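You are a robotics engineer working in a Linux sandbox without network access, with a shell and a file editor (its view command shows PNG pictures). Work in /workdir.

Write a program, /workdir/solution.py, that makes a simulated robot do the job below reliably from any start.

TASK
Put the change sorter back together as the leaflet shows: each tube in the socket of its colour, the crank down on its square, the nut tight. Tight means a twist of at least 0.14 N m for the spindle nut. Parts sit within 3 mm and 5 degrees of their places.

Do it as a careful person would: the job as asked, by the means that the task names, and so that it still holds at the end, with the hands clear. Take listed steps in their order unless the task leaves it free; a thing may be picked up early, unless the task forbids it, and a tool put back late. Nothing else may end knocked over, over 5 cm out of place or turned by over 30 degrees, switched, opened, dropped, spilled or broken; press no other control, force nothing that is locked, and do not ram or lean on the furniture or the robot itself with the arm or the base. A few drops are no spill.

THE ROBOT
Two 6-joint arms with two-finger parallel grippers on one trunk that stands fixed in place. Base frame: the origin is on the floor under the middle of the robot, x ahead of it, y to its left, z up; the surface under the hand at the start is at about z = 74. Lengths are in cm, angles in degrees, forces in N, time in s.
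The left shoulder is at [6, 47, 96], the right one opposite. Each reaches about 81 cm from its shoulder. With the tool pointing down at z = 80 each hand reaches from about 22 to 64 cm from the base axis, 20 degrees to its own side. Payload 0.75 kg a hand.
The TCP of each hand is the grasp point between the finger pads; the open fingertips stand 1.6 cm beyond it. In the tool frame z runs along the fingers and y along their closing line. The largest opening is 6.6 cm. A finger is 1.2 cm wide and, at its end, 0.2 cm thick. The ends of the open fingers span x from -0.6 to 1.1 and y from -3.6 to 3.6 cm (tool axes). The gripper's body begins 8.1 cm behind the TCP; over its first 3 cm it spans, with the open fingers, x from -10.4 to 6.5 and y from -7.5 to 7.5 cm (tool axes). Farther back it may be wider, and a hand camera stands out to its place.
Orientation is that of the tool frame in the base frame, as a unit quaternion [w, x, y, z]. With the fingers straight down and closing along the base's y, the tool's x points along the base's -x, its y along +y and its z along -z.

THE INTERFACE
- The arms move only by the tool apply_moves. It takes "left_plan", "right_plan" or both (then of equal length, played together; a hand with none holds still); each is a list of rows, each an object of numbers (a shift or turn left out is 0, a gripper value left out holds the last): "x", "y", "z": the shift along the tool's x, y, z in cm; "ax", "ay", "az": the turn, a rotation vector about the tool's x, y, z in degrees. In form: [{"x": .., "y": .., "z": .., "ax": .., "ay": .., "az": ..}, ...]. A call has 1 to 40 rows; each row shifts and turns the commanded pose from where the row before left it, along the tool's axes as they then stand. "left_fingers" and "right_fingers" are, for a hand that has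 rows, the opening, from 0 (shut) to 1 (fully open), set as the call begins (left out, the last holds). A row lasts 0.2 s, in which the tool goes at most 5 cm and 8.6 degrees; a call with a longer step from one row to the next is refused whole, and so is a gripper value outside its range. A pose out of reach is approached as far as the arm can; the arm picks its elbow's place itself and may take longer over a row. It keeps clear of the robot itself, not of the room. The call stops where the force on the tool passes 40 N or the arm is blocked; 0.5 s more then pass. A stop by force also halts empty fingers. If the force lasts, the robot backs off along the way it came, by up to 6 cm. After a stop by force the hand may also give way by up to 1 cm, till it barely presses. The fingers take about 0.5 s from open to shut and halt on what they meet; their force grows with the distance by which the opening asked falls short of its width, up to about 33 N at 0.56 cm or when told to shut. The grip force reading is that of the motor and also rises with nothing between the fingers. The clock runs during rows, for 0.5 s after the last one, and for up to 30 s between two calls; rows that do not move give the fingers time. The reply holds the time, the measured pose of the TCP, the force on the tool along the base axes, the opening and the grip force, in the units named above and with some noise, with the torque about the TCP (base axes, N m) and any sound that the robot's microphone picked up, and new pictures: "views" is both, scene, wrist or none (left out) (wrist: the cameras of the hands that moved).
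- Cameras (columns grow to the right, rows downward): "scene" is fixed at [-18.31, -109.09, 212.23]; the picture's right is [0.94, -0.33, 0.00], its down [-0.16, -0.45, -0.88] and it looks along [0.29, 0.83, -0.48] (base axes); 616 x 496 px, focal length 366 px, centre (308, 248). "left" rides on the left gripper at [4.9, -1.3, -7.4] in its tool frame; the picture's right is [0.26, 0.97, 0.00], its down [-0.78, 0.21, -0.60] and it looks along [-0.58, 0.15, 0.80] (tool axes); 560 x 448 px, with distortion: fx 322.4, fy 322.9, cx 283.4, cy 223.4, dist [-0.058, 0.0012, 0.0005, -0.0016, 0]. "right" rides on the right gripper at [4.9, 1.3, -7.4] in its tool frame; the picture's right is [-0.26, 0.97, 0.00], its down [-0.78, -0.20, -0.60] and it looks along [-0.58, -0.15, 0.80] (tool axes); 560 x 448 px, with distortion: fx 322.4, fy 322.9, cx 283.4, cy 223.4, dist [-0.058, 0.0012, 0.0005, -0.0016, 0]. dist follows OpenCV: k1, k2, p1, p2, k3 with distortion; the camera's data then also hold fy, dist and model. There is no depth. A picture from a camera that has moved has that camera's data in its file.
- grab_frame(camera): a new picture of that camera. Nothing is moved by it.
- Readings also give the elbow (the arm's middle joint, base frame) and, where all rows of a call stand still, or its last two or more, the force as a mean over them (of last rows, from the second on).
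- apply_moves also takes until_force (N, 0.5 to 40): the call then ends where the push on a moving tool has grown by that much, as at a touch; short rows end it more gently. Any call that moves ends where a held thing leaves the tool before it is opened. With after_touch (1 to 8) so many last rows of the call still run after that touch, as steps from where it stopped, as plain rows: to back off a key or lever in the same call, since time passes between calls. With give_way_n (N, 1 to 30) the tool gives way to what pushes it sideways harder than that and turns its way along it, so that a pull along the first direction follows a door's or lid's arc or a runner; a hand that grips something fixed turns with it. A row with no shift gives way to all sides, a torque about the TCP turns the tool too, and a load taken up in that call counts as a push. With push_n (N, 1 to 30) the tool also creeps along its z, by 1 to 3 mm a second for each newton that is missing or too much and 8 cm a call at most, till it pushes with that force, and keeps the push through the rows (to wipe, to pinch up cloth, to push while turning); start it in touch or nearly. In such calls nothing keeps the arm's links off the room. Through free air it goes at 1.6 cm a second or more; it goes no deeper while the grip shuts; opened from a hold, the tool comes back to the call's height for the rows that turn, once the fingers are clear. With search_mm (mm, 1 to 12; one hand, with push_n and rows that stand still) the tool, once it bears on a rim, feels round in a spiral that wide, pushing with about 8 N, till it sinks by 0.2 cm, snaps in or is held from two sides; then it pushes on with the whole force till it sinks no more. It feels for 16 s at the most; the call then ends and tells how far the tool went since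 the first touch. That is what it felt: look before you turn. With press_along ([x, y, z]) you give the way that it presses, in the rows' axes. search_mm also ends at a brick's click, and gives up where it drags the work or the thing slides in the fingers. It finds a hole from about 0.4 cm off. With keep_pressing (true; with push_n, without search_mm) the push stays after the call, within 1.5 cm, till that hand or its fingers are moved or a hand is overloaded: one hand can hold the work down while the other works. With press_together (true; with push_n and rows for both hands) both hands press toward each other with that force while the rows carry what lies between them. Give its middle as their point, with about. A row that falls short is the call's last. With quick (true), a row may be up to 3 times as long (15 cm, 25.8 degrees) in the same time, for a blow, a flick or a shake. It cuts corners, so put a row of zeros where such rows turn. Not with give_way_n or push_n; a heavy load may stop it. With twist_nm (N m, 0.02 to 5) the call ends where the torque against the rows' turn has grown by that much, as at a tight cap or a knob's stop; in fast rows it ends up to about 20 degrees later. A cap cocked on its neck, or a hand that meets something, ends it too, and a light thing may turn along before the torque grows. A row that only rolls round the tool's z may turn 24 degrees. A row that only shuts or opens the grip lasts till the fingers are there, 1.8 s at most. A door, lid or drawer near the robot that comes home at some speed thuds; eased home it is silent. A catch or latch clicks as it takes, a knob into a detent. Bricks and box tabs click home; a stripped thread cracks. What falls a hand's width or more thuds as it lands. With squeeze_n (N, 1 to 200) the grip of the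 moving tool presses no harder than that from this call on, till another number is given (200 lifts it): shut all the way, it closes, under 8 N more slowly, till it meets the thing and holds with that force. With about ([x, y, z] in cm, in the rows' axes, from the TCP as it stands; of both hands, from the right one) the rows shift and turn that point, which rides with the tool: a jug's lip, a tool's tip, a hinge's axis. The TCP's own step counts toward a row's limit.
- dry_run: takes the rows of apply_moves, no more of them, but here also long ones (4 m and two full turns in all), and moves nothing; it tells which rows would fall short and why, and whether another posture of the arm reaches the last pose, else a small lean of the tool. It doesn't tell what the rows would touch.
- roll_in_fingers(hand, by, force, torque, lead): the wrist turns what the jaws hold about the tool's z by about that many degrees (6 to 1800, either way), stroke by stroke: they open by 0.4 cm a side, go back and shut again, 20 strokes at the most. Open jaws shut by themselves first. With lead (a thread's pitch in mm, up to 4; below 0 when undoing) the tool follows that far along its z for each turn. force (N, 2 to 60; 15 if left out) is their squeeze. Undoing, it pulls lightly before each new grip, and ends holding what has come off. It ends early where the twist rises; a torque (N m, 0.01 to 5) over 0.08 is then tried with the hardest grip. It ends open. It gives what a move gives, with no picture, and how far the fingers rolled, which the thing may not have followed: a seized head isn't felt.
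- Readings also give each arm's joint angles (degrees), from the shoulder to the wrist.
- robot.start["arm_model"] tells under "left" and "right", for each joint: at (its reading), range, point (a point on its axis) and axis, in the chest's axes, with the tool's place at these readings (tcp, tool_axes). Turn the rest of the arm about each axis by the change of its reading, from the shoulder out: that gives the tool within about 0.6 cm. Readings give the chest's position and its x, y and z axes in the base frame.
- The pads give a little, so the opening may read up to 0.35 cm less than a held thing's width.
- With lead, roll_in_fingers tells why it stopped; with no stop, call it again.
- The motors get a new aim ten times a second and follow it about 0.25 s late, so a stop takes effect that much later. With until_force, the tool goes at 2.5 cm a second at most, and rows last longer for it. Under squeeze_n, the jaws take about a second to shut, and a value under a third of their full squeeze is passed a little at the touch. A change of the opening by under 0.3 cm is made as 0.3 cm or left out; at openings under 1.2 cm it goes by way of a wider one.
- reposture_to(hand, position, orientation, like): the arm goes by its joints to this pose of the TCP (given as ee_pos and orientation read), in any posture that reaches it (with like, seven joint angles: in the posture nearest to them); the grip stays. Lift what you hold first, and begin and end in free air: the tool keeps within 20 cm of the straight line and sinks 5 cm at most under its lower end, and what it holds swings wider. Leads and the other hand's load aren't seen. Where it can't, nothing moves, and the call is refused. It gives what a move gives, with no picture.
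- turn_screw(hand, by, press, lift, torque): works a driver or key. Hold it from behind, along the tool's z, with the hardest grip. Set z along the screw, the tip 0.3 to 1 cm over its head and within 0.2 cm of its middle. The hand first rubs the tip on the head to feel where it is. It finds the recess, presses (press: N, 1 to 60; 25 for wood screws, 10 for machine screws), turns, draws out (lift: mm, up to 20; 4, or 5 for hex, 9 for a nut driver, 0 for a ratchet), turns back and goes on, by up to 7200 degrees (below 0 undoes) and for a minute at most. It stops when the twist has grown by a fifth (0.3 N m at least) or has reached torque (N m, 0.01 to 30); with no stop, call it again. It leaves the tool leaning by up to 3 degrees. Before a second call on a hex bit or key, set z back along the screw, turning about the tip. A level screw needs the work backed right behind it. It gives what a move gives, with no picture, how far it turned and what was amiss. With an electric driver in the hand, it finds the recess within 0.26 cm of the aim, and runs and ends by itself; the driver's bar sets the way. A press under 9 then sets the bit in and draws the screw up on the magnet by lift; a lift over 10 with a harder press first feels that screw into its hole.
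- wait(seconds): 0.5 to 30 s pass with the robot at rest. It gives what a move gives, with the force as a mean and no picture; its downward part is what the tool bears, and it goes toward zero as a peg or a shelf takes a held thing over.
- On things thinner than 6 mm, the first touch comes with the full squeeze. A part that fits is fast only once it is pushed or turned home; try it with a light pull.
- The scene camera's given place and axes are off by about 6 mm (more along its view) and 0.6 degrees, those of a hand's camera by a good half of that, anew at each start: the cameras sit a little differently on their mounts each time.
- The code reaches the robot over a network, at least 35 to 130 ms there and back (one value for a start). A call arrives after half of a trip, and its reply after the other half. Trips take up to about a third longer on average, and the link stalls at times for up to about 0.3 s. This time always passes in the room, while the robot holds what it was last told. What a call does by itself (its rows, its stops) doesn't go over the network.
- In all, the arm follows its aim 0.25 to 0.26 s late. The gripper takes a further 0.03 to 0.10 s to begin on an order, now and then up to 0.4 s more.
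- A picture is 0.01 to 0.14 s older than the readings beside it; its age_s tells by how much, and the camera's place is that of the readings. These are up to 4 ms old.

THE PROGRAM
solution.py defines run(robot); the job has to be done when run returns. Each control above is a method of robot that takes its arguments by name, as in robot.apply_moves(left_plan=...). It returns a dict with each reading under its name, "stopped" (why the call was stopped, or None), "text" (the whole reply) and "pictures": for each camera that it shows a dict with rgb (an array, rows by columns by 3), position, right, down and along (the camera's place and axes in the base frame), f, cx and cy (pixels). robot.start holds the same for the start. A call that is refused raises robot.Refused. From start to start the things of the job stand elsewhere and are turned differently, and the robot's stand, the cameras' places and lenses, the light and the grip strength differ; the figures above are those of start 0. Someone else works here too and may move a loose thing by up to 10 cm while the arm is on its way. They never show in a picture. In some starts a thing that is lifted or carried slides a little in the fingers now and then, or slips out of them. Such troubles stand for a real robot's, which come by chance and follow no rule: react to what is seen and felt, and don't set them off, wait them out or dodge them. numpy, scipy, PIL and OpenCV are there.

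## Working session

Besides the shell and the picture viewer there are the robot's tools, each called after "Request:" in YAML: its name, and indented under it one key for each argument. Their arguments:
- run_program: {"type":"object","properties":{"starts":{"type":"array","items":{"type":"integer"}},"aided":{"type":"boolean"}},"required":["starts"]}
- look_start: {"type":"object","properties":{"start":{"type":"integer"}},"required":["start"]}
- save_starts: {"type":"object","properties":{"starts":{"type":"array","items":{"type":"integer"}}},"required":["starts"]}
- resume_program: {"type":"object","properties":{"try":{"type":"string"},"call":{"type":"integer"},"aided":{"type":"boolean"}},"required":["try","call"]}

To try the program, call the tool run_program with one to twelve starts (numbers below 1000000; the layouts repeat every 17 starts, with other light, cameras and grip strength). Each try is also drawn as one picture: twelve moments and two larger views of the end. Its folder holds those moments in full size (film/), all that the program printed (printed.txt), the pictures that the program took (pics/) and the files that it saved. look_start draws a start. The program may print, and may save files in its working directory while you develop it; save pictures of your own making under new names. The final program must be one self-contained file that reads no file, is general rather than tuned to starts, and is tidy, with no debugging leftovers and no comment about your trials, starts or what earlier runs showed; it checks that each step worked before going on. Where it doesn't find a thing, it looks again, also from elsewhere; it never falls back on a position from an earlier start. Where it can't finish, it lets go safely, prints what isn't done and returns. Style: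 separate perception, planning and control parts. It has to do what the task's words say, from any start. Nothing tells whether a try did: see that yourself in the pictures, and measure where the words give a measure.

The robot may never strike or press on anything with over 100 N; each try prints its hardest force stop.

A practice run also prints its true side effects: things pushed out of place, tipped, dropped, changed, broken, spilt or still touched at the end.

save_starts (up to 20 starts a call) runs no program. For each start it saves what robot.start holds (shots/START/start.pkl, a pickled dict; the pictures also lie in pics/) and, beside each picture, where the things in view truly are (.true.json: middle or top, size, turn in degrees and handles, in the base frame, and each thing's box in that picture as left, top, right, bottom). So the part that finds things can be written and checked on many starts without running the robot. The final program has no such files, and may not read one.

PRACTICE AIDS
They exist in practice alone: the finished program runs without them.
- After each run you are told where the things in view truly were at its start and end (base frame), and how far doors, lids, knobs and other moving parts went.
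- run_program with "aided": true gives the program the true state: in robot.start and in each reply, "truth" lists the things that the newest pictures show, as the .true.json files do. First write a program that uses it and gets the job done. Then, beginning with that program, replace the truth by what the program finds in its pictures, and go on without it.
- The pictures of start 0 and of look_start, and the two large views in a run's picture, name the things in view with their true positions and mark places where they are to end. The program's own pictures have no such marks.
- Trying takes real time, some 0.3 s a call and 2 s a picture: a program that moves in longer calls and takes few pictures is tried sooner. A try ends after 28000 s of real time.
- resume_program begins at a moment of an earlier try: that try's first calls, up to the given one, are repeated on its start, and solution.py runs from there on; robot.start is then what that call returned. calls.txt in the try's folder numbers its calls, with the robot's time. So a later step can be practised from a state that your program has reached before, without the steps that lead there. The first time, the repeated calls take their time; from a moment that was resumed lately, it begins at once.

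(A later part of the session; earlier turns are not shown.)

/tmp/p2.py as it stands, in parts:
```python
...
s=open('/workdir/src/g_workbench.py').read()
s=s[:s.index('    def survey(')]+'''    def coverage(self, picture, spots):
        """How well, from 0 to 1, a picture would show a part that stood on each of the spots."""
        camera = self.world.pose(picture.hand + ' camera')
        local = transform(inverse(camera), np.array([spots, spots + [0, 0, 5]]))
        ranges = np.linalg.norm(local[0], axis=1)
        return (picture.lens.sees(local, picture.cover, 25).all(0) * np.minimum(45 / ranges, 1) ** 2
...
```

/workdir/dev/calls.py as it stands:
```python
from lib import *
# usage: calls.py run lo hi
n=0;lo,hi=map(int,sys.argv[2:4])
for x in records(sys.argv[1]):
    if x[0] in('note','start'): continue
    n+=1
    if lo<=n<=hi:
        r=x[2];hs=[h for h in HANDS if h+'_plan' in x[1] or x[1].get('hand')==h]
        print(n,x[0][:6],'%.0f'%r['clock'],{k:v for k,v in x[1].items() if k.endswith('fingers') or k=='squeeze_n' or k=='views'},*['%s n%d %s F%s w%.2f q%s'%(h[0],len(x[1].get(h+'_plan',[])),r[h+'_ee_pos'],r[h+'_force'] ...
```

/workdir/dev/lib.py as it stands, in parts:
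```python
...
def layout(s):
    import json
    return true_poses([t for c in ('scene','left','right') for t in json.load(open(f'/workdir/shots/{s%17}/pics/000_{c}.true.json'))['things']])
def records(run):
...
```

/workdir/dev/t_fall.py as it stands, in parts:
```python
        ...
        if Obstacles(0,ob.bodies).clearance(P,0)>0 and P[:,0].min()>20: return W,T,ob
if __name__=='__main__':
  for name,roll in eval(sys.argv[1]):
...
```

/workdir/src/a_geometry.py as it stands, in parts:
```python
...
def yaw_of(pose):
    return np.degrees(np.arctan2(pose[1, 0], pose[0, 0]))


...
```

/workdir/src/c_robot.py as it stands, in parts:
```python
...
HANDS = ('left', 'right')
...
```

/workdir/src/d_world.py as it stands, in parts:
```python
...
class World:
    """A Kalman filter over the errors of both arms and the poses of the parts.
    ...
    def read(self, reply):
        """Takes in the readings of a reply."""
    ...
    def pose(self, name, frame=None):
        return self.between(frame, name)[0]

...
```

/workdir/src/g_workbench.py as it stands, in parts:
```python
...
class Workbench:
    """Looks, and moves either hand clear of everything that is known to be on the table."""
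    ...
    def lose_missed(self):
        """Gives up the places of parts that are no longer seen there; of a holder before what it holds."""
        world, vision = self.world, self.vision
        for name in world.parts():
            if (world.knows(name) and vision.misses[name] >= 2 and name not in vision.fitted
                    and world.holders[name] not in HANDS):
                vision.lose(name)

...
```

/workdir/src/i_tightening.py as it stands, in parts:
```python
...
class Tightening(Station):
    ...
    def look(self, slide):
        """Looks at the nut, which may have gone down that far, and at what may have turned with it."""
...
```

View /workdir/v/a.png

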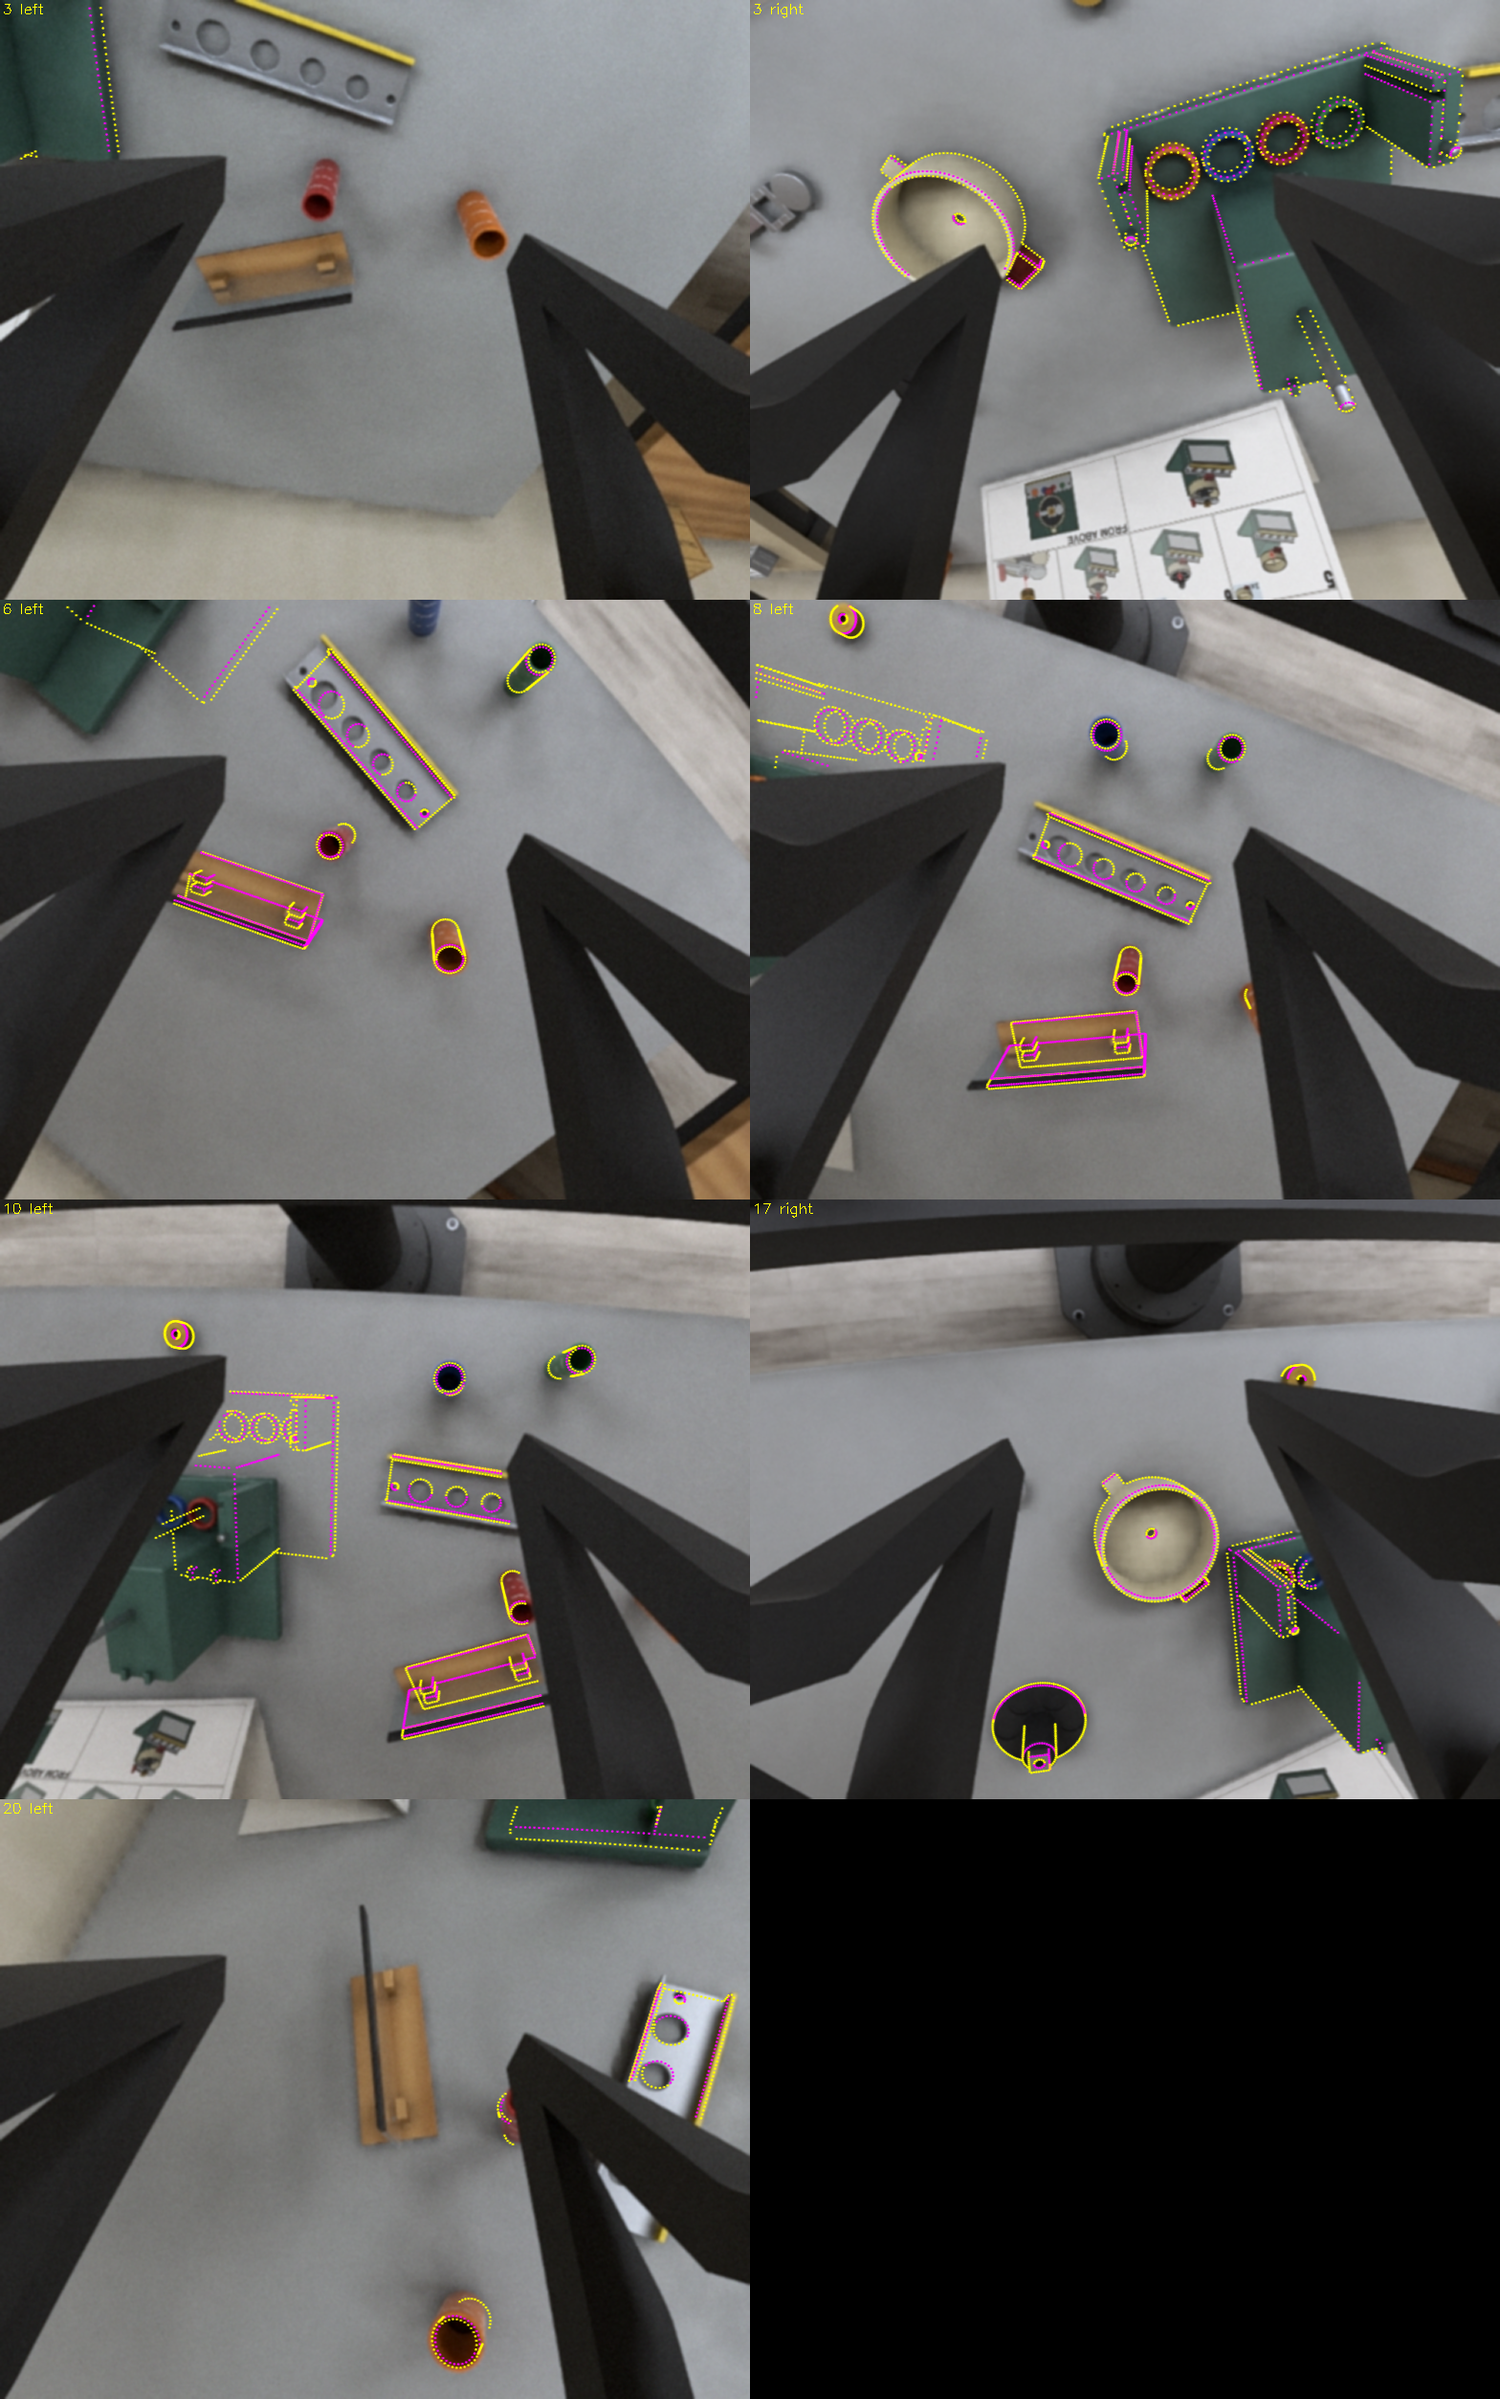

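```bash
cd /workdir; cat src/d_perception.py; cat dev/rec.py
```

```text
# =============================================================================
# Perception: pictures, and outlines fitted to them
# =============================================================================

# Spans of hue (degrees), saturation and brightness, against the table as grey of brightness 1.
COLOUR_SPANS = {TEAL: ((120, 185), (0.08, 0.5), (0.12, 1.2)),
                GREEN: ((100, 145), (0.13, 1.0), (0.12, 1.4)),
                RED: ((-12, 12), (0.25, 1.0), (0.15, 2.2)),
                BLUE: ((206, 258), (0.2, 1.0), (0.1, 1.6)),
                ORANGE: ((14, 28), (0.38, 1.0), (0.18, 2.2)),
                YELLOW: ((43, 58), (0.28, 1.0), (0.45, 2.4)),
                CREAM: ((32, 60), (0.09, 0.32), (0.45, 1.9)),
                BLACK: ((-60, 300), (0.0, 0.3), (0.0, 0.58)),
                BRASS: ((34, 60), (0.34, 1.0), (0.3, 2.4)),
                WOOD: ((26, 35), (0.27, 0.62), (0.5, 1.8))}

# The visible points of an outline: in the body's axes, and in the picture with their normals.
Trace = namedtuple('Trace', 'points pixels normals weights colours shown')
# pose: the body in the camera's frame; information and gradient: what the picture tells about
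# a twist of it; shown: the share of the outline in view; edges, colours: the shares that match.
Sighting = namedtuple('Sighting', 'pose information gradient shown edges colours')


class Lens:
    """Projection of a hand camera."""

    def __init__(self, data):
        self.focal = np.array([data['f'], data.get('fy', data['f'])])
        self.centre = np.array([data['cx'], data['cy']])
        self.distortion = np.array(data.get('dist', np.zeros(5)), float)
        self.size = np.array(data['rgb'].shape[1::-1])

    def project(self, points):
        x, y = np.moveaxis(points[..., :2] / np.maximum(points[..., 2:], 0.3), -1, 0)
        k1, k2, p1, p2, k3 = self.distortion
        r = np.minimum(x * x + y * y, 2.5)
        gain = 1 + r * (k1 + r * (k2 + r * k3))
        bent = np.stack([x * gain + 2 * p1 * x * y + p2 * (r + 2 * x * x),
                         y * gain + 2 * p2 * x * y + p1 * (r + 2 * y * y)], -1)
        return bent * self.focal + self.centre

    def rays(self, pixels):
        if not len(pixels):
            return np.zeros((0, 3))
        matrix = np.r_[np.c_[np.diag(self.focal), self.centre], [[0, 0, 1]]]
        flat = cv2.undistortPoints(np.reshape(pixels, (-1, 1, 2)).astype(float), matrix, self.distortion)
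        return np.c_[flat[:, 0], np.ones(len(flat))]

    def sees(self, points, cover, border=4):
        """Which of the points, in the camera's axes, are in the picture and before its cover."""
        pixels = self.project(points)
        inside = (points[..., 2] > 2) & ((pixels > border) & (pixels < self.size - 1 - border)).all(-1)
        columns, rows = np.moveaxis(np.where(inside[..., None], pixels, 0).astype(int), -1, 0)
        return inside & (points[..., 2] < cover[rows, columns])

    def cover(self, hands, margin, balls=()):
        """Depth of the robot at each pixel, from its hands (pose, opening) and balls (centre, radius)."""
        patches = []
        for tool, opening in hands:
            for finger in transform(tool, finger_corners(opening, np.linspace(1.62, -7.3, 15))):
                patches += list(np.concatenate([finger[1:], finger[:-1]], 1))
        circle = turn('z', np.arange(0, 360, 30))[:, :2, 0]
        for centre, radius in balls:
            across = unit(np.cross(centre, [0, 1, 0]))
            patches.append(centre + radius * circle @ [across, np.cross(unit(centre), across)])
        patches = [points for points in patches if unit(points)[:, 2].max() > 0.55]
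        depth = np.full(self.size[::-1], np.inf, np.float32)
        for points in sorted(patches, key=lambda points: -points[:, 2].mean()):
            cv2.fillConvexPoly(depth, cv2.convexHull(self.project(points).astype(np.int32)),
                               points[:, 2].mean())
        return cv2.erode(depth, np.ones((2 * margin + 1,) * 2, np.uint8))


def sample(image, pixels):
    return cv2.remap(image, pixels.astype(np.float32), None, cv2.INTER_LINEAR,
                     borderMode=cv2.BORDER_REPLICATE)


def slopes(image):
    return [cv2.Sobel(image, cv2.CV_32F, *order, scale=1 / 8) for order in ((1, 0), (0, 1))]


def edge_worth(slope, level):
    """How surely, from 0 to 1, a slope of colour at this brightness is an edge."""
    contrast = (slope / (0.02 + 0.05 * level)) ** 2
    return contrast / (contrast + 2)


class Picture:
    """A hand camera's picture, scaled to the table's colour."""

    def __init__(self, hand, lens, rgb, white, cover):
        self.hand, self.lens, self.cover = hand, lens, cover
        self.image = cv2.GaussianBlur(rgb / white, (0, 0), 0.6).astype(np.float32)
        across, down = slopes(self.image)
        xx, xy, yy = (cv2.transform(a * b, np.ones((1, 3))) for a, b in
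                      ((across, across), (across, down), (down, down)))
        worth = edge_worth(np.sqrt(xx + yy), cv2.cvtColor(self.image, cv2.COLOR_RGB2GRAY)) / (xx + yy + 1e-9)
        # Twice an edge's direction, as a vector, so that crossing edges cancel out.
        self.edge_field = cv2.GaussianBlur(cv2.merge([(xx - yy) * worth, 2 * xy * worth]), (0, 0), 1.5)
        self.hsv = cv2.cvtColor(cv2.GaussianBlur(self.image, (0, 0), 0.7), cv2.COLOR_RGB2HSV)
        self.hsv[..., 0] = (self.hsv[..., 0] + 60) % 360 - 60
        self._masks, self._borders = {}, {}

    def mask(self, colour):
        if colour not in self._masks:
            low, high = np.array(COLOUR_SPANS[colour], float).T
            self._masks[colour] = (cv2.inRange(self.hsv, low, high) > 0).astype(np.float32)
        return self._masks[colour]

    def border_field(self, colour):
        """Vectors that point out of the patches of a colour, about 1 long at their borders."""
        if colour not in self._borders:
            self._borders[colour] = -6.0 * cv2.merge(slopes(cv2.GaussianBlur(self.mask(colour), (0, 0), 2.5)))
        return self._borders[colour]

    def blobs(self, colour, within=1):
        """Middles and areas of the patches of a colour, largest first."""
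        mask = (self.mask(colour) * np.isinf(self.cover) * within).astype(np.uint8)
        mask = cv2.morphologyEx(mask, cv2.MORPH_CLOSE, np.ones((3, 3), np.uint8))
        _, _, stats, middles = cv2.connectedComponentsWithStats(mask)
        order = [i for i in 1 + np.argsort(-stats[1:, 4]) if stats[i, 4] >= 25]
        return middles[order], stats[order, 4]


def trace(shape, pose, picture, others=()):
    """The outline of a body at a pose in the camera's frame, less what the other bodies hide."""
    lens, eye = picture.lens, inverse(pose)[:3, 3]
    outline = shape.outline(eye)
    seen = np.flatnonzero(~shape.hides(outline.probes, eye))
    whole = len(seen)
    seen = seen[lens.sees(transform(pose, outline.points[seen]), picture.cover)]
    for other, other_pose in others:
        local = transform(inverse(other_pose) @ pose, np.vstack([outline.probes[seen], eye]))
        seen = seen[~other.hides(local[:-1], local[-1])]
    points, tangents, outward, rim, colours, _ = (column[seen] for column in outline)
    placed = transform(pose, points)
    pixels = lens.project(placed)
    along, out = (100 * (lens.project(transform(pose, points + 0.01 * way)) - pixels)
                  for way in (tangents, outward))
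    normals = unit(along) @ [[0, 1], [-1, 0]]
    normals *= np.where((out * normals).sum(1, keepdims=True) < 0, -1, 1)
    kept = np.linalg.norm(along, axis=1) * placed[:, 2] > 0.25 * lens.focal[0]
    weights = np.where(rim, 1.0, 0.4) * np.where(colours == GLASS, 0.3, 1.0)
    columns = points, pixels, normals, weights, np.where(rim, colours, ANY)
    return Trace(*(column[kept] for column in columns), len(seen) / max(whole, 1))


def pixel_slopes(lens, pose, points):
    """How the pixels of a body's points move with a twist of its pose (n x 2 x 6)."""
    placed = transform(pose, points)
    pixels = lens.project(placed)
    shifts = np.stack([1e3 * (lens.project(placed + 1e-3 * axis) - pixels) for axis in pose[:3, :3].T], -1)
    return np.concatenate([shifts, np.cross(points[:, None], shifts)], -1)


def seek_outline(shape, pose, spread, picture, others, random):
    """The pose, within its covariance, whose outline lies best on the picture; and its score."""
    found = trace(shape, pose, picture, others)
    if len(found.points) < 8:
        return pose, -np.inf
    points, pixels, normals, weights, colours = (column[::len(found.points) // 110 + 1] for column in found[:5])
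    motion = pixel_slopes(picture.lens, pose, points)
    doubled = np.c_[normals[:, 0] ** 2 - normals[:, 1] ** 2, 2 * normals.prod(1)]
    root = np.linalg.cholesky(spread)
    best, width = np.zeros(6), 1.3 * np.eye(6)
    for count in (900, 300, 200, 200):
        draws = np.vstack([best, best + random.standard_normal((count, 6)) @ width.T])
        moved = pixels + (draws @ (motion @ root).reshape(-1, 6).T).reshape(len(draws), -1, 2)
        match = np.einsum('kni,ni->kn', sample(picture.edge_field, moved), doubled)
        for colour in set(colours) & set(COLOUR_SPANS):
            chosen = colours == colour
            match[:, chosen] += np.einsum('kni,ni->kn', sample(picture.border_field(colour), moved[:, chosen]),
                                          normals[chosen])
        scores = match @ weights / weights.sum() - 0.004 * (draws ** 2).sum(1)
        order = np.argsort(-scores)
        best, leaders = draws[order[0]], draws[order[:24]]
        width = np.linalg.cholesky(0.6 * np.cov(leaders.T) + 0.05 * width @ width.T)
    return pose @ twist_pose(root @ best), scores.max() * found.shown ** 0.5


def edge_candidates(picture, found, reach):
    """Offsets and worths of the edges that cross each point's normal."""
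    steps = np.arange(-reach - 1, reach + 1.01, 0.5)
    lines = found.pixels[:, None] + steps[:, None] * found.normals[:, None]
    sideways = (found.normals @ [[0, 1], [-1, 0]])[:, None]
    profile = sum(sample(picture.image, lines + aside * sideways) for aside in (-1.2, 0, 1.2)) / 3
    slope = np.linalg.norm(profile[:, 2:] - profile[:, :-2], axis=2)
    before, here, after = slope[:, :-2], slope[:, 1:-1], slope[:, 2:]
    fine = np.clip(0.25 * (before - after) / np.minimum(before - 2 * here + after, -1e-9), -0.3, 0.3)
    peaks = (here >= before) & (here > after)
    return steps[2:-2] + fine, peaks * edge_worth(here, profile[:, 2:-2].mean(2))


def fit_outline(shape, pose, expected, spread, picture, others, reaches=(6, 3)):
    """Draws a pose onto the picture's edges, held to the expected one by its covariance."""
    prior = np.linalg.inv(spread)
    for reach in reaches:
        found = trace(shape, pose, picture, others)
        if len(found.points) < 8:
            return None
        offsets, worths = edge_candidates(picture, found, reach)
        motion = np.einsum('ni,nij->nj', found.normals, pixel_slopes(picture.lens, pose, found.points))
        strain, step = pose_twist(inverse(expected) @ pose), np.zeros(6)
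        rows = np.arange(len(motion))
        for scale in np.repeat(np.maximum(reach * np.array([0.5, 0.35, 0.25, 0.2]), 0.6), 2):
            misses = offsets - (motion @ step)[:, None]
            chosen = (worths / (1 + (misses / scale) ** 2)).argmax(1)
            miss, worth = misses[rows, chosen], found.weights * worths[rows, chosen]
            weighted = motion.T * worth / (1 + (miss / scale) ** 2) ** 2 / max(1, scale ** 2)
            information = weighted @ motion
            step += np.linalg.solve(information + prior, weighted @ miss - prior @ (strain + step))
        pose = pose @ twist_pose(step)
    inside = found.pixels + ((motion @ step - 2.0)[:, None] * found.normals)
    matches = [sample(picture.mask(colour), inside[None, found.colours == colour])[0]
               for colour in set(found.colours) & set(COLOUR_SPANS)]
    return Sighting(pose, information, prior @ (strain + step), found.shown,
                    (worth / (1 + miss ** 2)).sum() / found.weights.sum(),
                    np.concatenate(matches).mean() if matches else 0.6)


class Fingers:
    """The edges by which a hand's own camera sees its fingers."""

    # Two ends, measured from the pad, the span between them that is used, and the way out.
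    EDGES = [((0.735, 0.146, 1.626), (1.769, 2.475, -3.5), (0.03, 0.65, 16), (1, 1, 0)),
             ((0.735, 0, 1.626), (-0.259, 0, 1.597), (0.2, 0.8, 6), (0, -1, 0.2)),
             ((-0.259, 0, 1.597), (-2.448, 0.609, -4.5), (0.04, 0.8, 16), (0, -1, 0))]

    def __init__(self, opening):
        self.rows = []
        for (first, last, span, outward), side in product(self.EDGES, ([1, 1, 1], [1, -1, 1])):
            way = np.subtract(last, first)
            self.rows += [np.array([np.add(first, [0, opening / 2, 0]) + share * way, unit(way), outward]) * side
                          for share in np.linspace(*span)]

    def outline(self, eye):
        points, tangents, outward = np.swapaxes(self.rows, 0, 1)
        return Outline(points, tangents, outward, np.ones(len(points), bool), np.full(len(points), BLACK), points)

    def hides(self, points, eye):
        return np.zeros(len(points), bool)

# ---- dev only: recorder, checkpoints
import pickle as _pk, time as _tm, os as _os, glob as _gl, traceback as _tb, copy as _cp
np.set_printoptions(precision=2,suppress=True,linewidth=200)
class Rec:
    def __init__(s,robot):
        s._r=robot;s.Refused=robot.Refused;s.start=robot.start;s.n=0;s.f=open('rec.pkl','wb');s.t0=_tm.time();s._put('start',{},robot.start)
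    def _put(s,name,kw,r):
        r=dict(r);s.clock=r.get('clock',0);s.last=r
        if r.get('pictures'): r['pictures']={k:{**v,'rgb':cv2.imencode('.png',v['rgb'],[cv2.IMWRITE_PNG_COMPRESSION,1])[1]} for k,v in r['pictures'].items()}
        _pk.dump((name,kw,r,_tm.time()-s.t0),s.f);s.f.flush()
    def note(s,tag,x): _pk.dump(('note',tag,x,_tm.time()-s.t0),s.f);s.f.flush()
    def __getattr__(s,name):
        def call(**kw):
            s.n+=1;r=getattr(s._r,name)(**kw);s._put(name,kw,r);return r
        return call
_G={}
def _fmt(x):
    if isinstance(x,np.ndarray) and x.shape==(6,): return '[%.2f %.2f %.2f | %.1f %.1f %.1f]'%(*x[:3],*np.degrees(x[3:]))
    return '%.2f'%x if isinstance(x,float) else str(x)
def note(*a):
    r=_G['robot'];open('log.txt','a').write('%3d %4.0f '%(r.n,r.clock)+' '.join(map(_fmt,a))+'\n')
def _plain(o,skip=()):
    return {k:v for k,v in o.__dict__.items() if k not in skip}
def _state():
    j=_G['job'];b=j.bench;w=b.world
    return dict(world=_plain(w,['linkages']),errors={h:w.linkages[h].errors for h in HANDS},vision=_plain(b.vision,['world','lenses','log','searches']),
      lenses={h:_plain(b.vision.lenses[h]) for h in HANDS},arms={h:_plain(b.arms[h],['robot','on_reply','nominal','reply']) for h in HANDS},
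      bench=_plain(b,['robot','world','vision','arms','pictures']),job=_plain(j,['bench','world']))
def _restore(robot,S):
    class R0: pass
    r0=R0();r0.start=dict(robot.start);r0.start['pictures']={h:dict(f=1,cx=1,cy=1,rgb=np.zeros((2,2,3))) for h in HANDS}
    b=Workbench(r0);j=Assembly(b);b.robot=robot;w=b.world;w.__dict__.update(S['world']);b.vision.__dict__.update(S['vision']);b.__dict__.update(S['bench']);j.__dict__.update(S['job'])
    for h in HANDS: w.linkages[h].errors=S['errors'][h];b.vision.lenses[h].__dict__.update(S['lenses'][h]);b.arms[h].__dict__.update(S['arms'][h]);b.arms[h].robot=robot
    return j
def checkpoint(tag):
    r=_G['robot'];_pk.dump(_state(),open('cp_%d.pkl'%r.n,'wb'));note('CHECKPOINT',tag)
_look0=Workbench.look
def _look(self,*hands):
    self.vision.log=[];r=_look0(self,*hands);rb=_G['robot'];w=self.world
    rb.note('look',dict(n=rb.n,state=_state(),log=[(h,n,tuple(s)) for h,n,s in self.vision.log]))
    open('looks.txt','a').write('%3d '%rb.n+' '.join('%s:%s %.2f/%.2f/%.2f%s'%(h[0],n[:4],s.shown,s.edges,s.colours,'' if is_good(s) else '!') for h,n,s in self.vision.log)+'\n')
    return r
Workbench.look=_look
def begin(robot,resume=None):
    robot=_G['robot']=Rec(robot)
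    if resume:
        robot.n=resume[1];j=_restore(robot,_pk.load(open(_gl.glob('/workdir/runs/%s*'%resume[0])[0]+'/cp_%d.pkl'%resume[1],'rb')))
    else: j=Assembly(Workbench(robot))
    _G['job']=j;return j
```

```bash
cd /workdir; cat src/c_robot.py; head -30 runs/037_start313/calls.txt | cut -c1-200
```

```text
# =============================================================================
# Model of the robot
# =============================================================================

HANDS = ('left', 'right')
OTHER_HAND = {'left': 'right', 'right': 'left'}
SIDE = {'left': 1, 'right': -1}
SHOULDER = {'left': np.array([6, 47, 96.0]), 'right': np.array([6, -47, 96.0])}
ELBOW_OFFSET, LINK_LENGTH, HAND_LENGTH = 5.955, 30.0, 19.975
UPPER_ARM, KINK = np.hypot(ELBOW_OFFSET, LINK_LENGTH), np.arctan2(ELBOW_OFFSET, LINK_LENGTH)
JOINT_AXES = 'zyyzyz'
LINKS = [shift(), shift(ELBOW_OFFSET, 0, LINK_LENGTH), shift(z=LINK_LENGTH),
         shift(), shift(), shift(z=HAND_LENGTH)]
# The working range keeps away from the joint stops and the singular postures.
JOINT_LOW = np.array([-110, -70, 25, -120, 8, -170.0])
JOINT_HIGH = np.array([110, 70, 150, 120, 123, 170.0])
# Torque, in N cm, that bends each joint by a degree.
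JOINT_STIFFNESS = np.array([140, 140, 140, 35, 35, 35])
FULL_OPENING = 6.6
CAMERA_MOUNT = {'left': twist_pose([4.8351, -1.3047, -7.3153, -0.5433, -0.4182, 1.2638]),
                'right': twist_pose([4.8365, 1.3097, -7.4198, -0.4483, -0.5821, 1.7600])}

# Sections of a finger: z, then the spans in x and, from the pad outward, in y.
FINGER_SECTIONS = np.array([[1.62, -0.26, 0.74, 0.00, 0.15], [-3.5, -2.10, 1.80, 0.50, 2.47],
                            [-4.4, -2.50, 2.60, 0.55, 2.55], [-5.1, -2.70, 2.65, 0.55, 2.55],
                            [-7.3, -2.00, 1.90, 0.55, 2.55]])
# Balls that cover the gripper's body and the wrist: x, y, z, radius.
BODY_BALLS = np.array(
    [(x, y, -8.6, 1.8) for x in (-1.1, 1.5) for y in np.linspace(-6.4, 6.4, 7)]
    + [(x, y, z, 1.7) for x, z in ((5.4, -8.0), (4.0, -9.5)) for y in (-1.4, 1.4)]
    + [(x, y, -11.7, 2.7) for x in (-9.7, -7.2, -4.7) for y in (-1.0, 1.0)]
    + [(-0.7, 0, -12.0, 3.6), (0, 0, -16.0, 4.0), (0, 0, -20.0, 4.2)])
# The plate that both arms stand on.
PLINTH = Shape(9, Box((-30, 18.5), (-70, 70), (70, 82.5), BLACK))


def joint_margin(joints):
    """Degrees left to the nearest end of the working range."""
    return np.minimum(joints - JOINT_LOW, JOINT_HIGH - joints).min(-1)


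def spare_reach(joints):
    """How much farther from the shoulder the wrist can go."""
    def reach(elbow):
        return (UPPER_ARM + LINK_LENGTH) * np.cos((np.radians(elbow) - KINK) / 2)

    return reach(JOINT_LOW[2]) - reach(joints[..., 2])


def joint_loads(joints):
    """Lever of the arm's weight at each joint, as a share of its greatest."""
    q = np.radians(np.moveaxis(joints, -1, 0))
    upper, fore = np.sin(q[1] + 0.2), np.sin(q[1] + q[2])
    reach = np.cos(q[1] + q[2]) * np.cos(q[3]) * np.sin(q[4]) + fore * np.cos(q[4])
    roll = -fore * np.sin(q[3]) * np.sin(q[4])
    pitch = fore * np.cos(q[3]) * np.cos(q[4]) + np.cos(q[1] + q[2]) * np.sin(q[4])
    return np.stack([0 * fore, 0.55 * upper + 0.38 * fore + 0.07 * reach,
                     0.85 * fore + 0.15 * reach, roll, pitch, 0 * fore], -1)


def finger_corners(opening, levels):
    """Corners of both fingers' sections at these levels, as finger x level x corner x 3."""
    z, *spans = FINGER_SECTIONS[::-1].T
    x_low, x_high, y_low, y_high = (np.interp(levels, z, span) for span in spans)
    corners = np.array([[x, y + opening / 2, levels]
                        for x in (x_low, (x_low + x_high) / 2, x_high) for y in (y_low, y_high)])
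    corners = corners.transpose(2, 0, 1)
    return np.stack([corners, corners * [1, -1, 1]])


def hand_balls(opening, coarse=False):
    """Balls, in the tool's axes, that cover the whole hand."""
    if coarse:
        return np.vstack([np.c_[finger_corners(opening, np.array([0.8, -2, -5])).mean(2).reshape(-1, 3), [0.9, 1.8, 2.5] * 2],
                          BODY_BALLS])
    tips = finger_corners(opening, np.r_[1.62:-3:-0.65, -3.5:-7.5:-0.9]).reshape(-1, 3)
    return np.vstack([np.c_[tips, np.interp(-tips[:, 2], [-1.6, 1, 5], [0, 0.05, 0.4])], BODY_BALLS])


def joint_twists(frames):
    """Twist of the tool, in base axes, for one degree of each joint."""
    axes = [frame[:3, 'xyz'.index(axis)] for frame, axis in zip(frames, JOINT_AXES)]
    points = [frame[:3, 3] for frame in frames]
    return np.radians(np.c_[np.cross(points, axes), axes].T)


class Linkage:
    """Relates an arm's joint readings to the poses of its links."""

    def __init__(self, hand):
        self.hand = hand
        # By joint: a fixed offset, a give in proportion to its load, and a passing flex.
        self.errors = np.zeros((3, 6))

    def _error(self, joints):
        offsets, give, flex = self.errors
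        return offsets + give * joint_loads(joints) + flex

    def chain(self, joints):
        """Frames of the six joints, and the tool's pose."""
        frames, pose = [], shift(*SHOULDER[self.hand])
        for axis, angle, link in zip(JOINT_AXES, np.moveaxis(joints + self._error(joints), -1, 0), LINKS):
            frames.append(pose @ turn(axis, angle))
            pose = frames[-1] @ link
        return frames, pose

    def tool(self, joints):
        return self.chain(joints)[1]

    def solve(self, pose, least_elbow=0):
        """Joint angles that come nearest to a pose, or to each of an array of poses."""
        wrist = pose[..., :3, 3] - HAND_LENGTH * pose[..., :3, 2] - SHOULDER[self.hand]
        cosine = ((wrist ** 2).sum(-1) - UPPER_ARM ** 2 - LINK_LENGTH ** 2) / (2 * UPPER_ARM * LINK_LENGTH)
        bend = np.maximum(np.arccos(np.clip(cosine, -1, 1)), np.radians(least_elbow) - KINK)
        waist = np.degrees(np.arctan2(wrist[..., 1], wrist[..., 0]))
        shoulder = np.degrees(np.arctan2(np.hypot(wrist[..., 0], wrist[..., 1]), wrist[..., 2]) - KINK
                              - np.arctan2(LINK_LENGTH * np.sin(bend), UPPER_ARM + LINK_LENGTH * np.cos(bend)))
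        elbow = np.degrees(bend + KINK)
        rest = turn('y', -shoulder - elbow) @ turn('z', -waist) @ pose
        angles = np.stack([waist, shoulder, elbow, np.degrees(np.arctan2(rest[..., 1, 2], rest[..., 0, 2])),
                           lean_of(rest), np.degrees(np.arctan2(rest[..., 2, 1], -rest[..., 2, 0]))], -1)
        return angles - self._error(angles - self.errors[0])

    def stretch(self, joints):
        """The way of the joints, as a unit vector, that takes the wrist straight away from the shoulder."""
        frames = self.chain(joints)[0]
        outward = unit(frames[3][:3, 3] - SHOULDER[self.hand])
        return unit(np.linalg.lstsq(joint_twists(frames), np.r_[outward, 0, 0, 0], rcond=None)[0])

    def balls(self, joints, carried):
        """Centres and radii of balls on the arm's links and of those that the tool carries."""
        frames, tool = self.chain(joints)
        shoulder, elbow, wrist = (frames[i][..., None, :3, 3] for i in (1, 2, 3))
        share = np.linspace(0, 1, 7)[:-1, None]
        centres = [transform(tool, carried[:, :3]), elbow + share * (wrist - elbow),
                   shoulder + share[3:] * (elbow - shoulder)]
        return np.concatenate(centres, -2), np.r_[carried[:, 3], np.full(9, 4.0)]

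    def bend(self, joints, point):
        """Degrees by which each joint has to be led ahead to press down with 1 N at a point."""
        twists = np.degrees(joint_twists(self.chain(joints)[0]))
        return -(twists[2] + np.cross(twists[3:].T, point)[:, 2]) / JOINT_STIFFNESS

    def line(self, start, goal, step, angle_step):
        """Joint angles in a straight line to the goal, so close that the tool moves a step at most."""
        tools = self.tool(np.linspace(start, goal, 9))
        moves = [gap(a, b) for a, b in zip(tools, tools[1:])]
        count = int(8 * (np.max(moves, 0) / [step, angle_step]).max()) + 1
        return np.linspace(start, goal, count + 1)[1:]


def read_joints(hand, reply):
    """Joint angles that best fit all of a reply's rounded readings."""
    waist, shoulder, _, elbow, roll, pitch, spin = reply[hand + '_joint angles']
    sign = -SIDE[hand]
    joints = np.array([sign * waist, shoulder, elbow, sign * roll, pitch, sign * spin])
    frames, tool = Linkage(hand).chain(joints)
    twists = joint_twists(frames)
    rows, misses = [np.eye(6) / 0.04], [np.zeros(6)]
    for key, point, used, spread in (('_ee_pos', tool[:3, 3], 6, 0.01),
                                     ('_elbow', frames[2][:3, 3], 2, 0.04)):
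        motion = twists[:3] + np.cross(twists[3:].T, point).T
        rows.append(motion * (np.arange(6) < used) / spread)
        misses.append((reply[hand + key] - point) / spread)
    return joints + np.linalg.lstsq(np.vstack(rows), np.concatenate(misses), rcond=None)[0]

1 0.9 s reposture_to
2 1.7 s reposture_to
3 2.5 s apply_moves
4 9.4 s apply_moves
5 13.3 s apply_moves
6 14.2 s apply_moves
7 19.2 s apply_moves
8 20.0 s apply_moves
9 24.2 s apply_moves
10 25.0 s apply_moves
11 29.1 s apply_moves
12 34.5 s apply_moves
13 35.3 s apply_moves
14 42.7 s apply_moves
15 43.5 s apply_moves
16 47.8 s apply_moves
17 48.6 s apply_moves
18 51.6 s apply_moves
19 57.9 s apply_moves
20 58.7 s apply_moves
21 63.6 s apply_moves
22 64.5 s apply_moves
23 70.9 s apply_moves
24 71.7 s apply_moves
25 72.7 s apply_moves
26 73.6 s apply_moves
27 75.4 s apply_moves
28 82.3 s apply_moves
29 83.1 s apply_moves
30 89.3 s apply_moves
```

```bash
cd /workdir/dev; cat > replay.py <<'EOF'
from lib import *
# usage: replay.py run upto : replays the perception of a run from its start, with the present code (survey part only)
def replay(run,upto,verbose=True,hook=None):
    R=[x for x in records(run) if x[0]!='note']
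    class Rb: start=R[0][2]
    b=Workbench(Rb);w=b.world
    ti=World.take_in
    def take_in(self,hand,name,s):
        before=self.pose(hand+' camera','table')[:3,3]
        ti(self,hand,name,s)
        if verbose: print('   ',hand[0],name,'%.2f/%.2f/%.2f'%(s.shown,s.edges,s.colours),'cam',self.pose(hand+' camera','table')[:3,3]-before,'off',self.linkages[hand].errors[0],'table %.2f'%self.poses['table'][2,3])
    World.take_in=take_in
    for n,x in enumerate(R[1:upto+1],1):
        r=x[2];w.read(r)
        hands=[h for h in HANDS if h in (r.get('pictures') or {})]
        if hands:
            if verbose: print(n,hands)
            class Rb2:
                def apply_moves(**k): return r
            b.robot=Rb2;seen=b.look(*hands);b.lose_missed()
            if hook: hook(n,b,seen)
    World.take_in=ti
    return b
if __name__=='__main__': replay(sys.argv[1],int(sys.argv[2]))
EOF
python3 replay.py 037_start313 10; python3 - <<'EOF'
from lib import *
for k,v in layout(313).items(): print(k,v[:3,3],yaw_of(v))
EOF
```

```text
3 ['left', 'right']
    l left 1.00/0.88/1.00 cam [ 0.51  0.28 -0.3 ] off [0. 0. 0. 0. 0. 0.] table 74.00
    r right 1.00/0.86/1.00 cam [ 0.18 -0.07 -0.27] off [0. 0. 0. 0. 0. 0.] table 74.00
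    r base 0.92/0.63/0.97 cam [ 0.09 -0.01 -0.06] off [ 0.    0.03 -0.   -0.37 -0.14  0.01] table 74.00
    r bowl 0.84/0.70/0.94 cam [-0.01 -0.03  0.03] off [ 0.    0.01 -0.   -0.39 -0.01  0.05] table 74.00
6 ['left']
    l left 1.00/0.94/0.99 cam [-0.01 -0.   -0.01] off [0. 0. 0. 0. 0. 0.] table 74.00
    l stand 0.96/0.49/0.99 cam [-0.31  0.33  2.29] off [-0.01 -2.34 -1.47  1.81 -1.94  1.34] table 73.88
    l quarter tube 1.00/0.51/0.98 cam [-1.01  0.24  1.37] off [-0.02 -3.48 -1.79  2.02  1.5  -1.2 ] table 73.71
    l dime tube 1.00/0.67/0.99 cam [ 0.06 -0.07 -0.11] off [-0.01 -3.34 -1.73  1.61  1.24 -0.82] table 73.73
    l penny tube 1.00/0.55/0.95 cam [-0.07 -0.    0.1 ] off [-0.01 -3.41 -1.75  1.5   1.46 -1.  ] table 73.72
    l shield 0.77/0.72/0.99 cam [0.22 0.13 0.02] off [ 0.35 -3.43 -1.76  1.39  1.08 -2.1 ] table 73.71
    l rail 1.00/0.65/0.83 cam [ 0.05  0.   -0.08] off [ 0.34 -3.37 -1.75  1.49  0.89 -1.87] table 73.72
8 ['left']
    l left 1.00/0.96/0.98 cam [-0.  0.  0.] off [ 0.34 -3.37 -1.75  1.48  0.91 -1.88] table 73.72
    l dime tube 1.00/0.42/0.86 cam [ 0.1  -0.39 -0.13] off [-0.02 -3.02 -1.84  1.25  0.31 -2.3 ] table 73.65
    l nickel tube 1.00/0.53/0.98 cam [-0.01  0.01  0.01] off [-0.02 -3.01 -1.85  1.24  0.36 -2.26] table 73.65
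    l penny tube 1.00/0.64/1.00 cam [-0.02  0.03  0.02] off [-0.01 -2.98 -1.88  1.28  0.52 -2.16] table 73.63
    l shield 0.97/0.70/1.00 cam [ 0.17  2.3  -0.07] off [ 3.22 -3.91 -0.05  0.92  1.67  1.11] table 73.63
    l rail 1.00/0.59/0.71 cam [0.2  0.23 0.15] off [ 3.66 -3.73 -0.36  0.91  1.89  1.02] table 73.54
    l nut 0.93/0.65/1.00 cam [ 0.    0.01 -0.02] off [ 3.66 -3.74 -0.33  0.98  1.87  1.01] table 73.55
10 ['left']
    l left 1.00/0.93/1.00 cam [-0. -0. -0.] off [ 3.67 -3.73 -0.33  0.94  1.87  1.  ] table 73.55
    l dime tube 1.00/0.57/1.00 cam [ 0.02 -0.02  0.01] off [ 3.69 -3.67 -0.38  0.89  1.88  0.94] table 73.53
    l nickel tube 1.00/0.60/1.00 cam [0.02 0.01 0.01] off [ 3.72 -3.65 -0.41  0.88  1.88  0.91] table 73.52
    l penny tube 0.61/0.63/1.00 cam [ 0.03  0.01 -0.  ] off [ 3.75 -3.6  -0.45  0.92  1.92  0.87] table 73.51
    l shield 0.75/0.74/1.00 cam [ 0.33 -0.86 -0.13] off [ 3.23 -2.41 -1.51  0.25  1.46 -0.65] table 73.32
    l rail 0.66/0.63/1.00 cam [-0.02 -0.01  0.03] off [ 3.2  -2.4  -1.54  0.22  1.53 -0.67] table 73.31
    l nut 1.00/0.60/1.00 cam [ 0.12  0.02 -0.05] off [ 3.26 -2.24 -1.56  0.19  1.48 -0.24] table 73.22
lose base
lose stand
base [46.   2.3 74. ] -86.0
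dime tube [29.9 31.3 74. ] 167.0
penny tube [51.  29.9 74. ] -18.0
nickel tube [32.1 21.6 74. ] -146.0
quarter tube [50.6 43.5 74. ] -39.0
shield [62.1 26.9 74.4] -64.0
rail [42.3 25.4 74. ] -94.0
bowl [ 41.41 -21.03  74.  ] 121.0
disc [ 59.7 -34.   74. ] 85.0
crank [ 36.39 -36.15  74.  ] -76.0
nut [28.9 -6.1 74. ] 80.0
stand [62.1 26.9 74. ] -64.0
```

```bash
cd /workdir; sed -n '/done bowl/,$p' runs/037_start318/log.txt | head -50; grep -A16 '^22[0-9] ' runs/037_start318/looks.txt | head -30; python3 dev/calls.py 037_start318 226 246
```

```text
228  501 CHECKPOINT done bowl
228  501 pick disc right 2.49 lean 10 tip 0 table
236  539 grip disc 3.12 3.05 [-0.14 -0.00 -0.04 | 0.0 -0.3 -0.0]
238  542 station disc table right 0.44 0.00
242  550 CHECKPOINT hover disc
243  553 home disc [-0.01 -0.01 0.06 | 0.0 0.1 -0.1]
246  558 released disc False [0.00 0.00 0.00 | 0.0 0.0 0.0] True
248  562 released disc False [0.00 0.00 0.00 | 0.0 0.0 0.0] True
250  572 released disc False [0.00 0.00 0.00 | 0.0 -0.0 0.0] True
252  577 lose disc
336 1068 DEFEAT disc not found: disc
340 1085 UNDONE ['disc', 'crank', 'nut']
221 l:bowl 0.28/0.51/0.87 l:stan 0.61/0.55/0.97 r:base 0.43/0.55/0.77 r:bowl 0.91/0.57/0.98 r:rail 0.77/0.69/0.99
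224 l:bowl 0.27/0.57/0.90 l:stan 0.61/0.54/0.98 l:rail 0.14/0.29/0.60! r:base 0.41/0.55/0.75 r:bowl 0.90/0.60/0.96 r:rail 0.65/0.71/0.99
228 l:bowl 0.46/0.65/1.00 l:stan 0.99/0.52/0.99 r:base 0.42/0.56/0.72 r:bowl 0.96/0.65/0.97 r:rail 0.64/0.70/0.99
230 r:disc 0.81/0.70/0.95
232 r:disc 0.82/0.67/0.97
238 r:disc 0.69/0.61/0.97
240 r:base 0.32/0.32/0.75! r:stan 0.16/0.59/0.66 r:disc 0.69/0.64/1.00 r:nick 0.13/0.68/0.70 r:penn 0.12/0.65/0.00! r:shie 0.14/0.20/0.66! r:nut 0.21/0.79/1.00 r:cran 0.24/0.52/1.00
242 r:base 0.28/0.34/0.73! r:stan 0.14/0.70/0.67 r:disc 0.69/0.63/1.00 r:shie 0.14/0.22/0.60! r:cran 0.18/0.53/1.00
246 r:base 0.42/0.39/0.80! r:disc 0.83/0.02/0.00! r:dime 0.13/0.34/0.00! r:nick 0.12/0.60/0.70 r:penn 0.13/0.51/0.00! r:shie 0.41/0.72/1.00 r:rail 0.70/0.65/1.00 r:nut 0.42/0.77/1.00 r:cran 0.54/0.50/1.00
248 r:base 0.17/0.44/0.76 r:disc 1.00/0.06/0.17! r:nut 0.70/0.77/1.00 r:cran 0.22/0.36/0.60!
250 l:base 0.13/0.34/0.88! l:disc 1.00/0.10/0.07! l:cran 0.17/0.47/1.00
252 r:disc 1.00/0.08/0.11! r:cran 0.46/0.57/1.00
255 r:base 0.43/0.40/0.77! r:bowl 0.36/0.67/1.00 r:nick 0.14/0.47/0.58 r:penn 0.15/0.49/0.22! r:shie 0.35/0.68/1.00 r:rail 0.57/0.72/1.00 r:nut 1.00/0.65/0.99 r:cran 0.97/0.48/1.00
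257 r:base 0.33/0.60/0.79 r:rail 0.42/0.75/0.99 r:nut 1.00/0.71/1.00 r:cran 0.82/0.53/1.00
259 r:base 0.38/0.38/0.74! r:nick 0.18/0.35/0.50! r:shie 0.19/0.75/1.00 r:rail 0.35/0.72/1.00 r:nut 1.00/0.74/1.00 r:cran 1.00/0.48/1.00
262 r:cran 0.36/0.70/0.99
264 r:nut 1.00/0.79/1.00 r:cran 0.79/0.51/1.00
266 r:base 0.19/0.56/0.86 r:nut 1.00/0.62/0.97 r:cran 0.98/0.67/1.00
269 l:base 0.30/0.39/0.77! l:bowl 0.16/0.65/1.00 l:stan 1.00/0.48/0.99 l:shie 0.17/0.61/0.99 l:rail 0.36/0.58/1.00
226 apply_ 498 {'left_fingers': 0.2272727272727273} l n3 [57.02, 16.32, 89.07] F[-2.4, 2.1, -0.7] w1.52 q[-36.  40.  66.  17.  56. -37.]  []
227 apply_ 501 {} l n9 [54.2, 16.37, 95.67] F[2.9, -1.7, 1.4] w1.52 q[-38.  31.  68.  17.  62. -37.]  []
228 apply_ 501 {'views': 'wrist'} l n1 [54.2, 16.37, 95.68] F[1.0, -0.1, -0.9] w1.52 q[-38.  31.  68.  17.  62. -37.]  []
229 apply_ 530 {'right_fingers': 0.787878787878788} r n13 [49.35, -30.55, 85.12] F[2.7, 1.2, -0.9] w5.17 q[20. 24. 98.  1. 49. -9.]  []
230 apply_ 531 {'views': 'wrist'} r n1 [49.34, -30.55, 85.12] F[2.8, 0.3, -0.2] w5.17 q[20. 24. 98.  1. 49. -9.]  []
231 apply_ 533 {} r n5 [49.73, -30.31, 81.61] F[-0.6, -0.4, 0.5] w5.17 q[ 20.  29.  98.   2.  44. -10.]  []
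232 apply_ 534 {'views': 'wrist'} r n1 [49.75, -30.31, 81.62] F[0.6, -0.6, 0.0] w5.17 q[ 20.  29.  98.   2.  44. -10.]  []
233 apply_ 535 {} r n4 [50.12, -29.99, 79.21] F[-1.8, -0.7, 0.2] w5.17 q[ 21.  32.  97.   1.  41. -11.]  []
234 apply_ 536 {} r n3 [50.19, -30.04, 79.12] F[1.1, -0.4, -1.1] w5.17 q[ 21.  33.  97.   1.  41. -11.]  []
235 apply_ 538 {} r n5 [50.22, -29.91, 78.15] F[-1.6, -0.4, -0.1] w5.17 q[ 21.  34.  97.   2.  40. -11.]  []
236 apply_ 539 {'right_fingers': 0.0, 'squeeze_n': 200} r n3 [50.26, -29.92, 78.16] F[0.9, -0.2, -0.9] w3.12 q[ 21.  34.  97.   2.  40. -11.]  []
237 apply_ 541 {} r n7 [50.23, -29.99, 81.93] F[0.5, 1.3, -1.5] w3.12 q[ 21.  30.  96.   1.  45. -10.]  []
238 apply_ 542 {'views': 'wrist'} r n1 [50.13, -29.97, 81.88] F[-1.6, 0.2, -1.1] w3.12 q[ 21.  30.  96.   2.  46. -10.]  []
239 apply_ 547 {} r n18 [28.65, -2.35, 80.53] F[0.2, 0.3, -1.5] w3.12 q[63. 35. 88. -1. 48.  2.]  []
240 apply_ 548 {'views': 'wrist'} r n1 [28.68, -2.3, 80.54] F[1.2, 0.4, -0.6] w3.12 q[63. 35. 88. -1. 48.  2.]  []
241 apply_ 550 {} r n3 [28.87, -2.2, 79.42] F[0.5, 1.3, -0.2] w3.12 q[63. 37. 88. -1. 46.  2.]  []
242 apply_ 550 {'views': 'wrist'} r n1 [28.87, -2.2, 79.43] F[-0.3, 1.1, -1.0] w3.12 q[63. 37. 88. -1. 46.  2.]  []
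243 apply_ 553 {} r n6 [28.78, -2.28, 78.26] F[0.5, 0.6, -0.2] w3.12 q[63. 38. 89. -1. 44.  2.]  []
244 apply_ 554 {'right_fingers': 0.593939393939394} r n3 [28.83, -2.25, 78.21] F[1.2, 2.8, -0.5] w3.91 q[63. 38. 89. -1. 44.  2.]  []
245 apply_ 557 {} r n9 [28.27, -3.43, 85.05] F[-0.5, -0.3, -1.0] w3.91 q[63. 29. 91. -1. 52.  2.]  []
246 apply_ 558 {'views': 'wrist'} r n1 [28.27, -3.42, 85.06] F[-0.4, -0.8, 0.1] w3.91 q[63. 29. 91. -1. 52.  2.]  []
```

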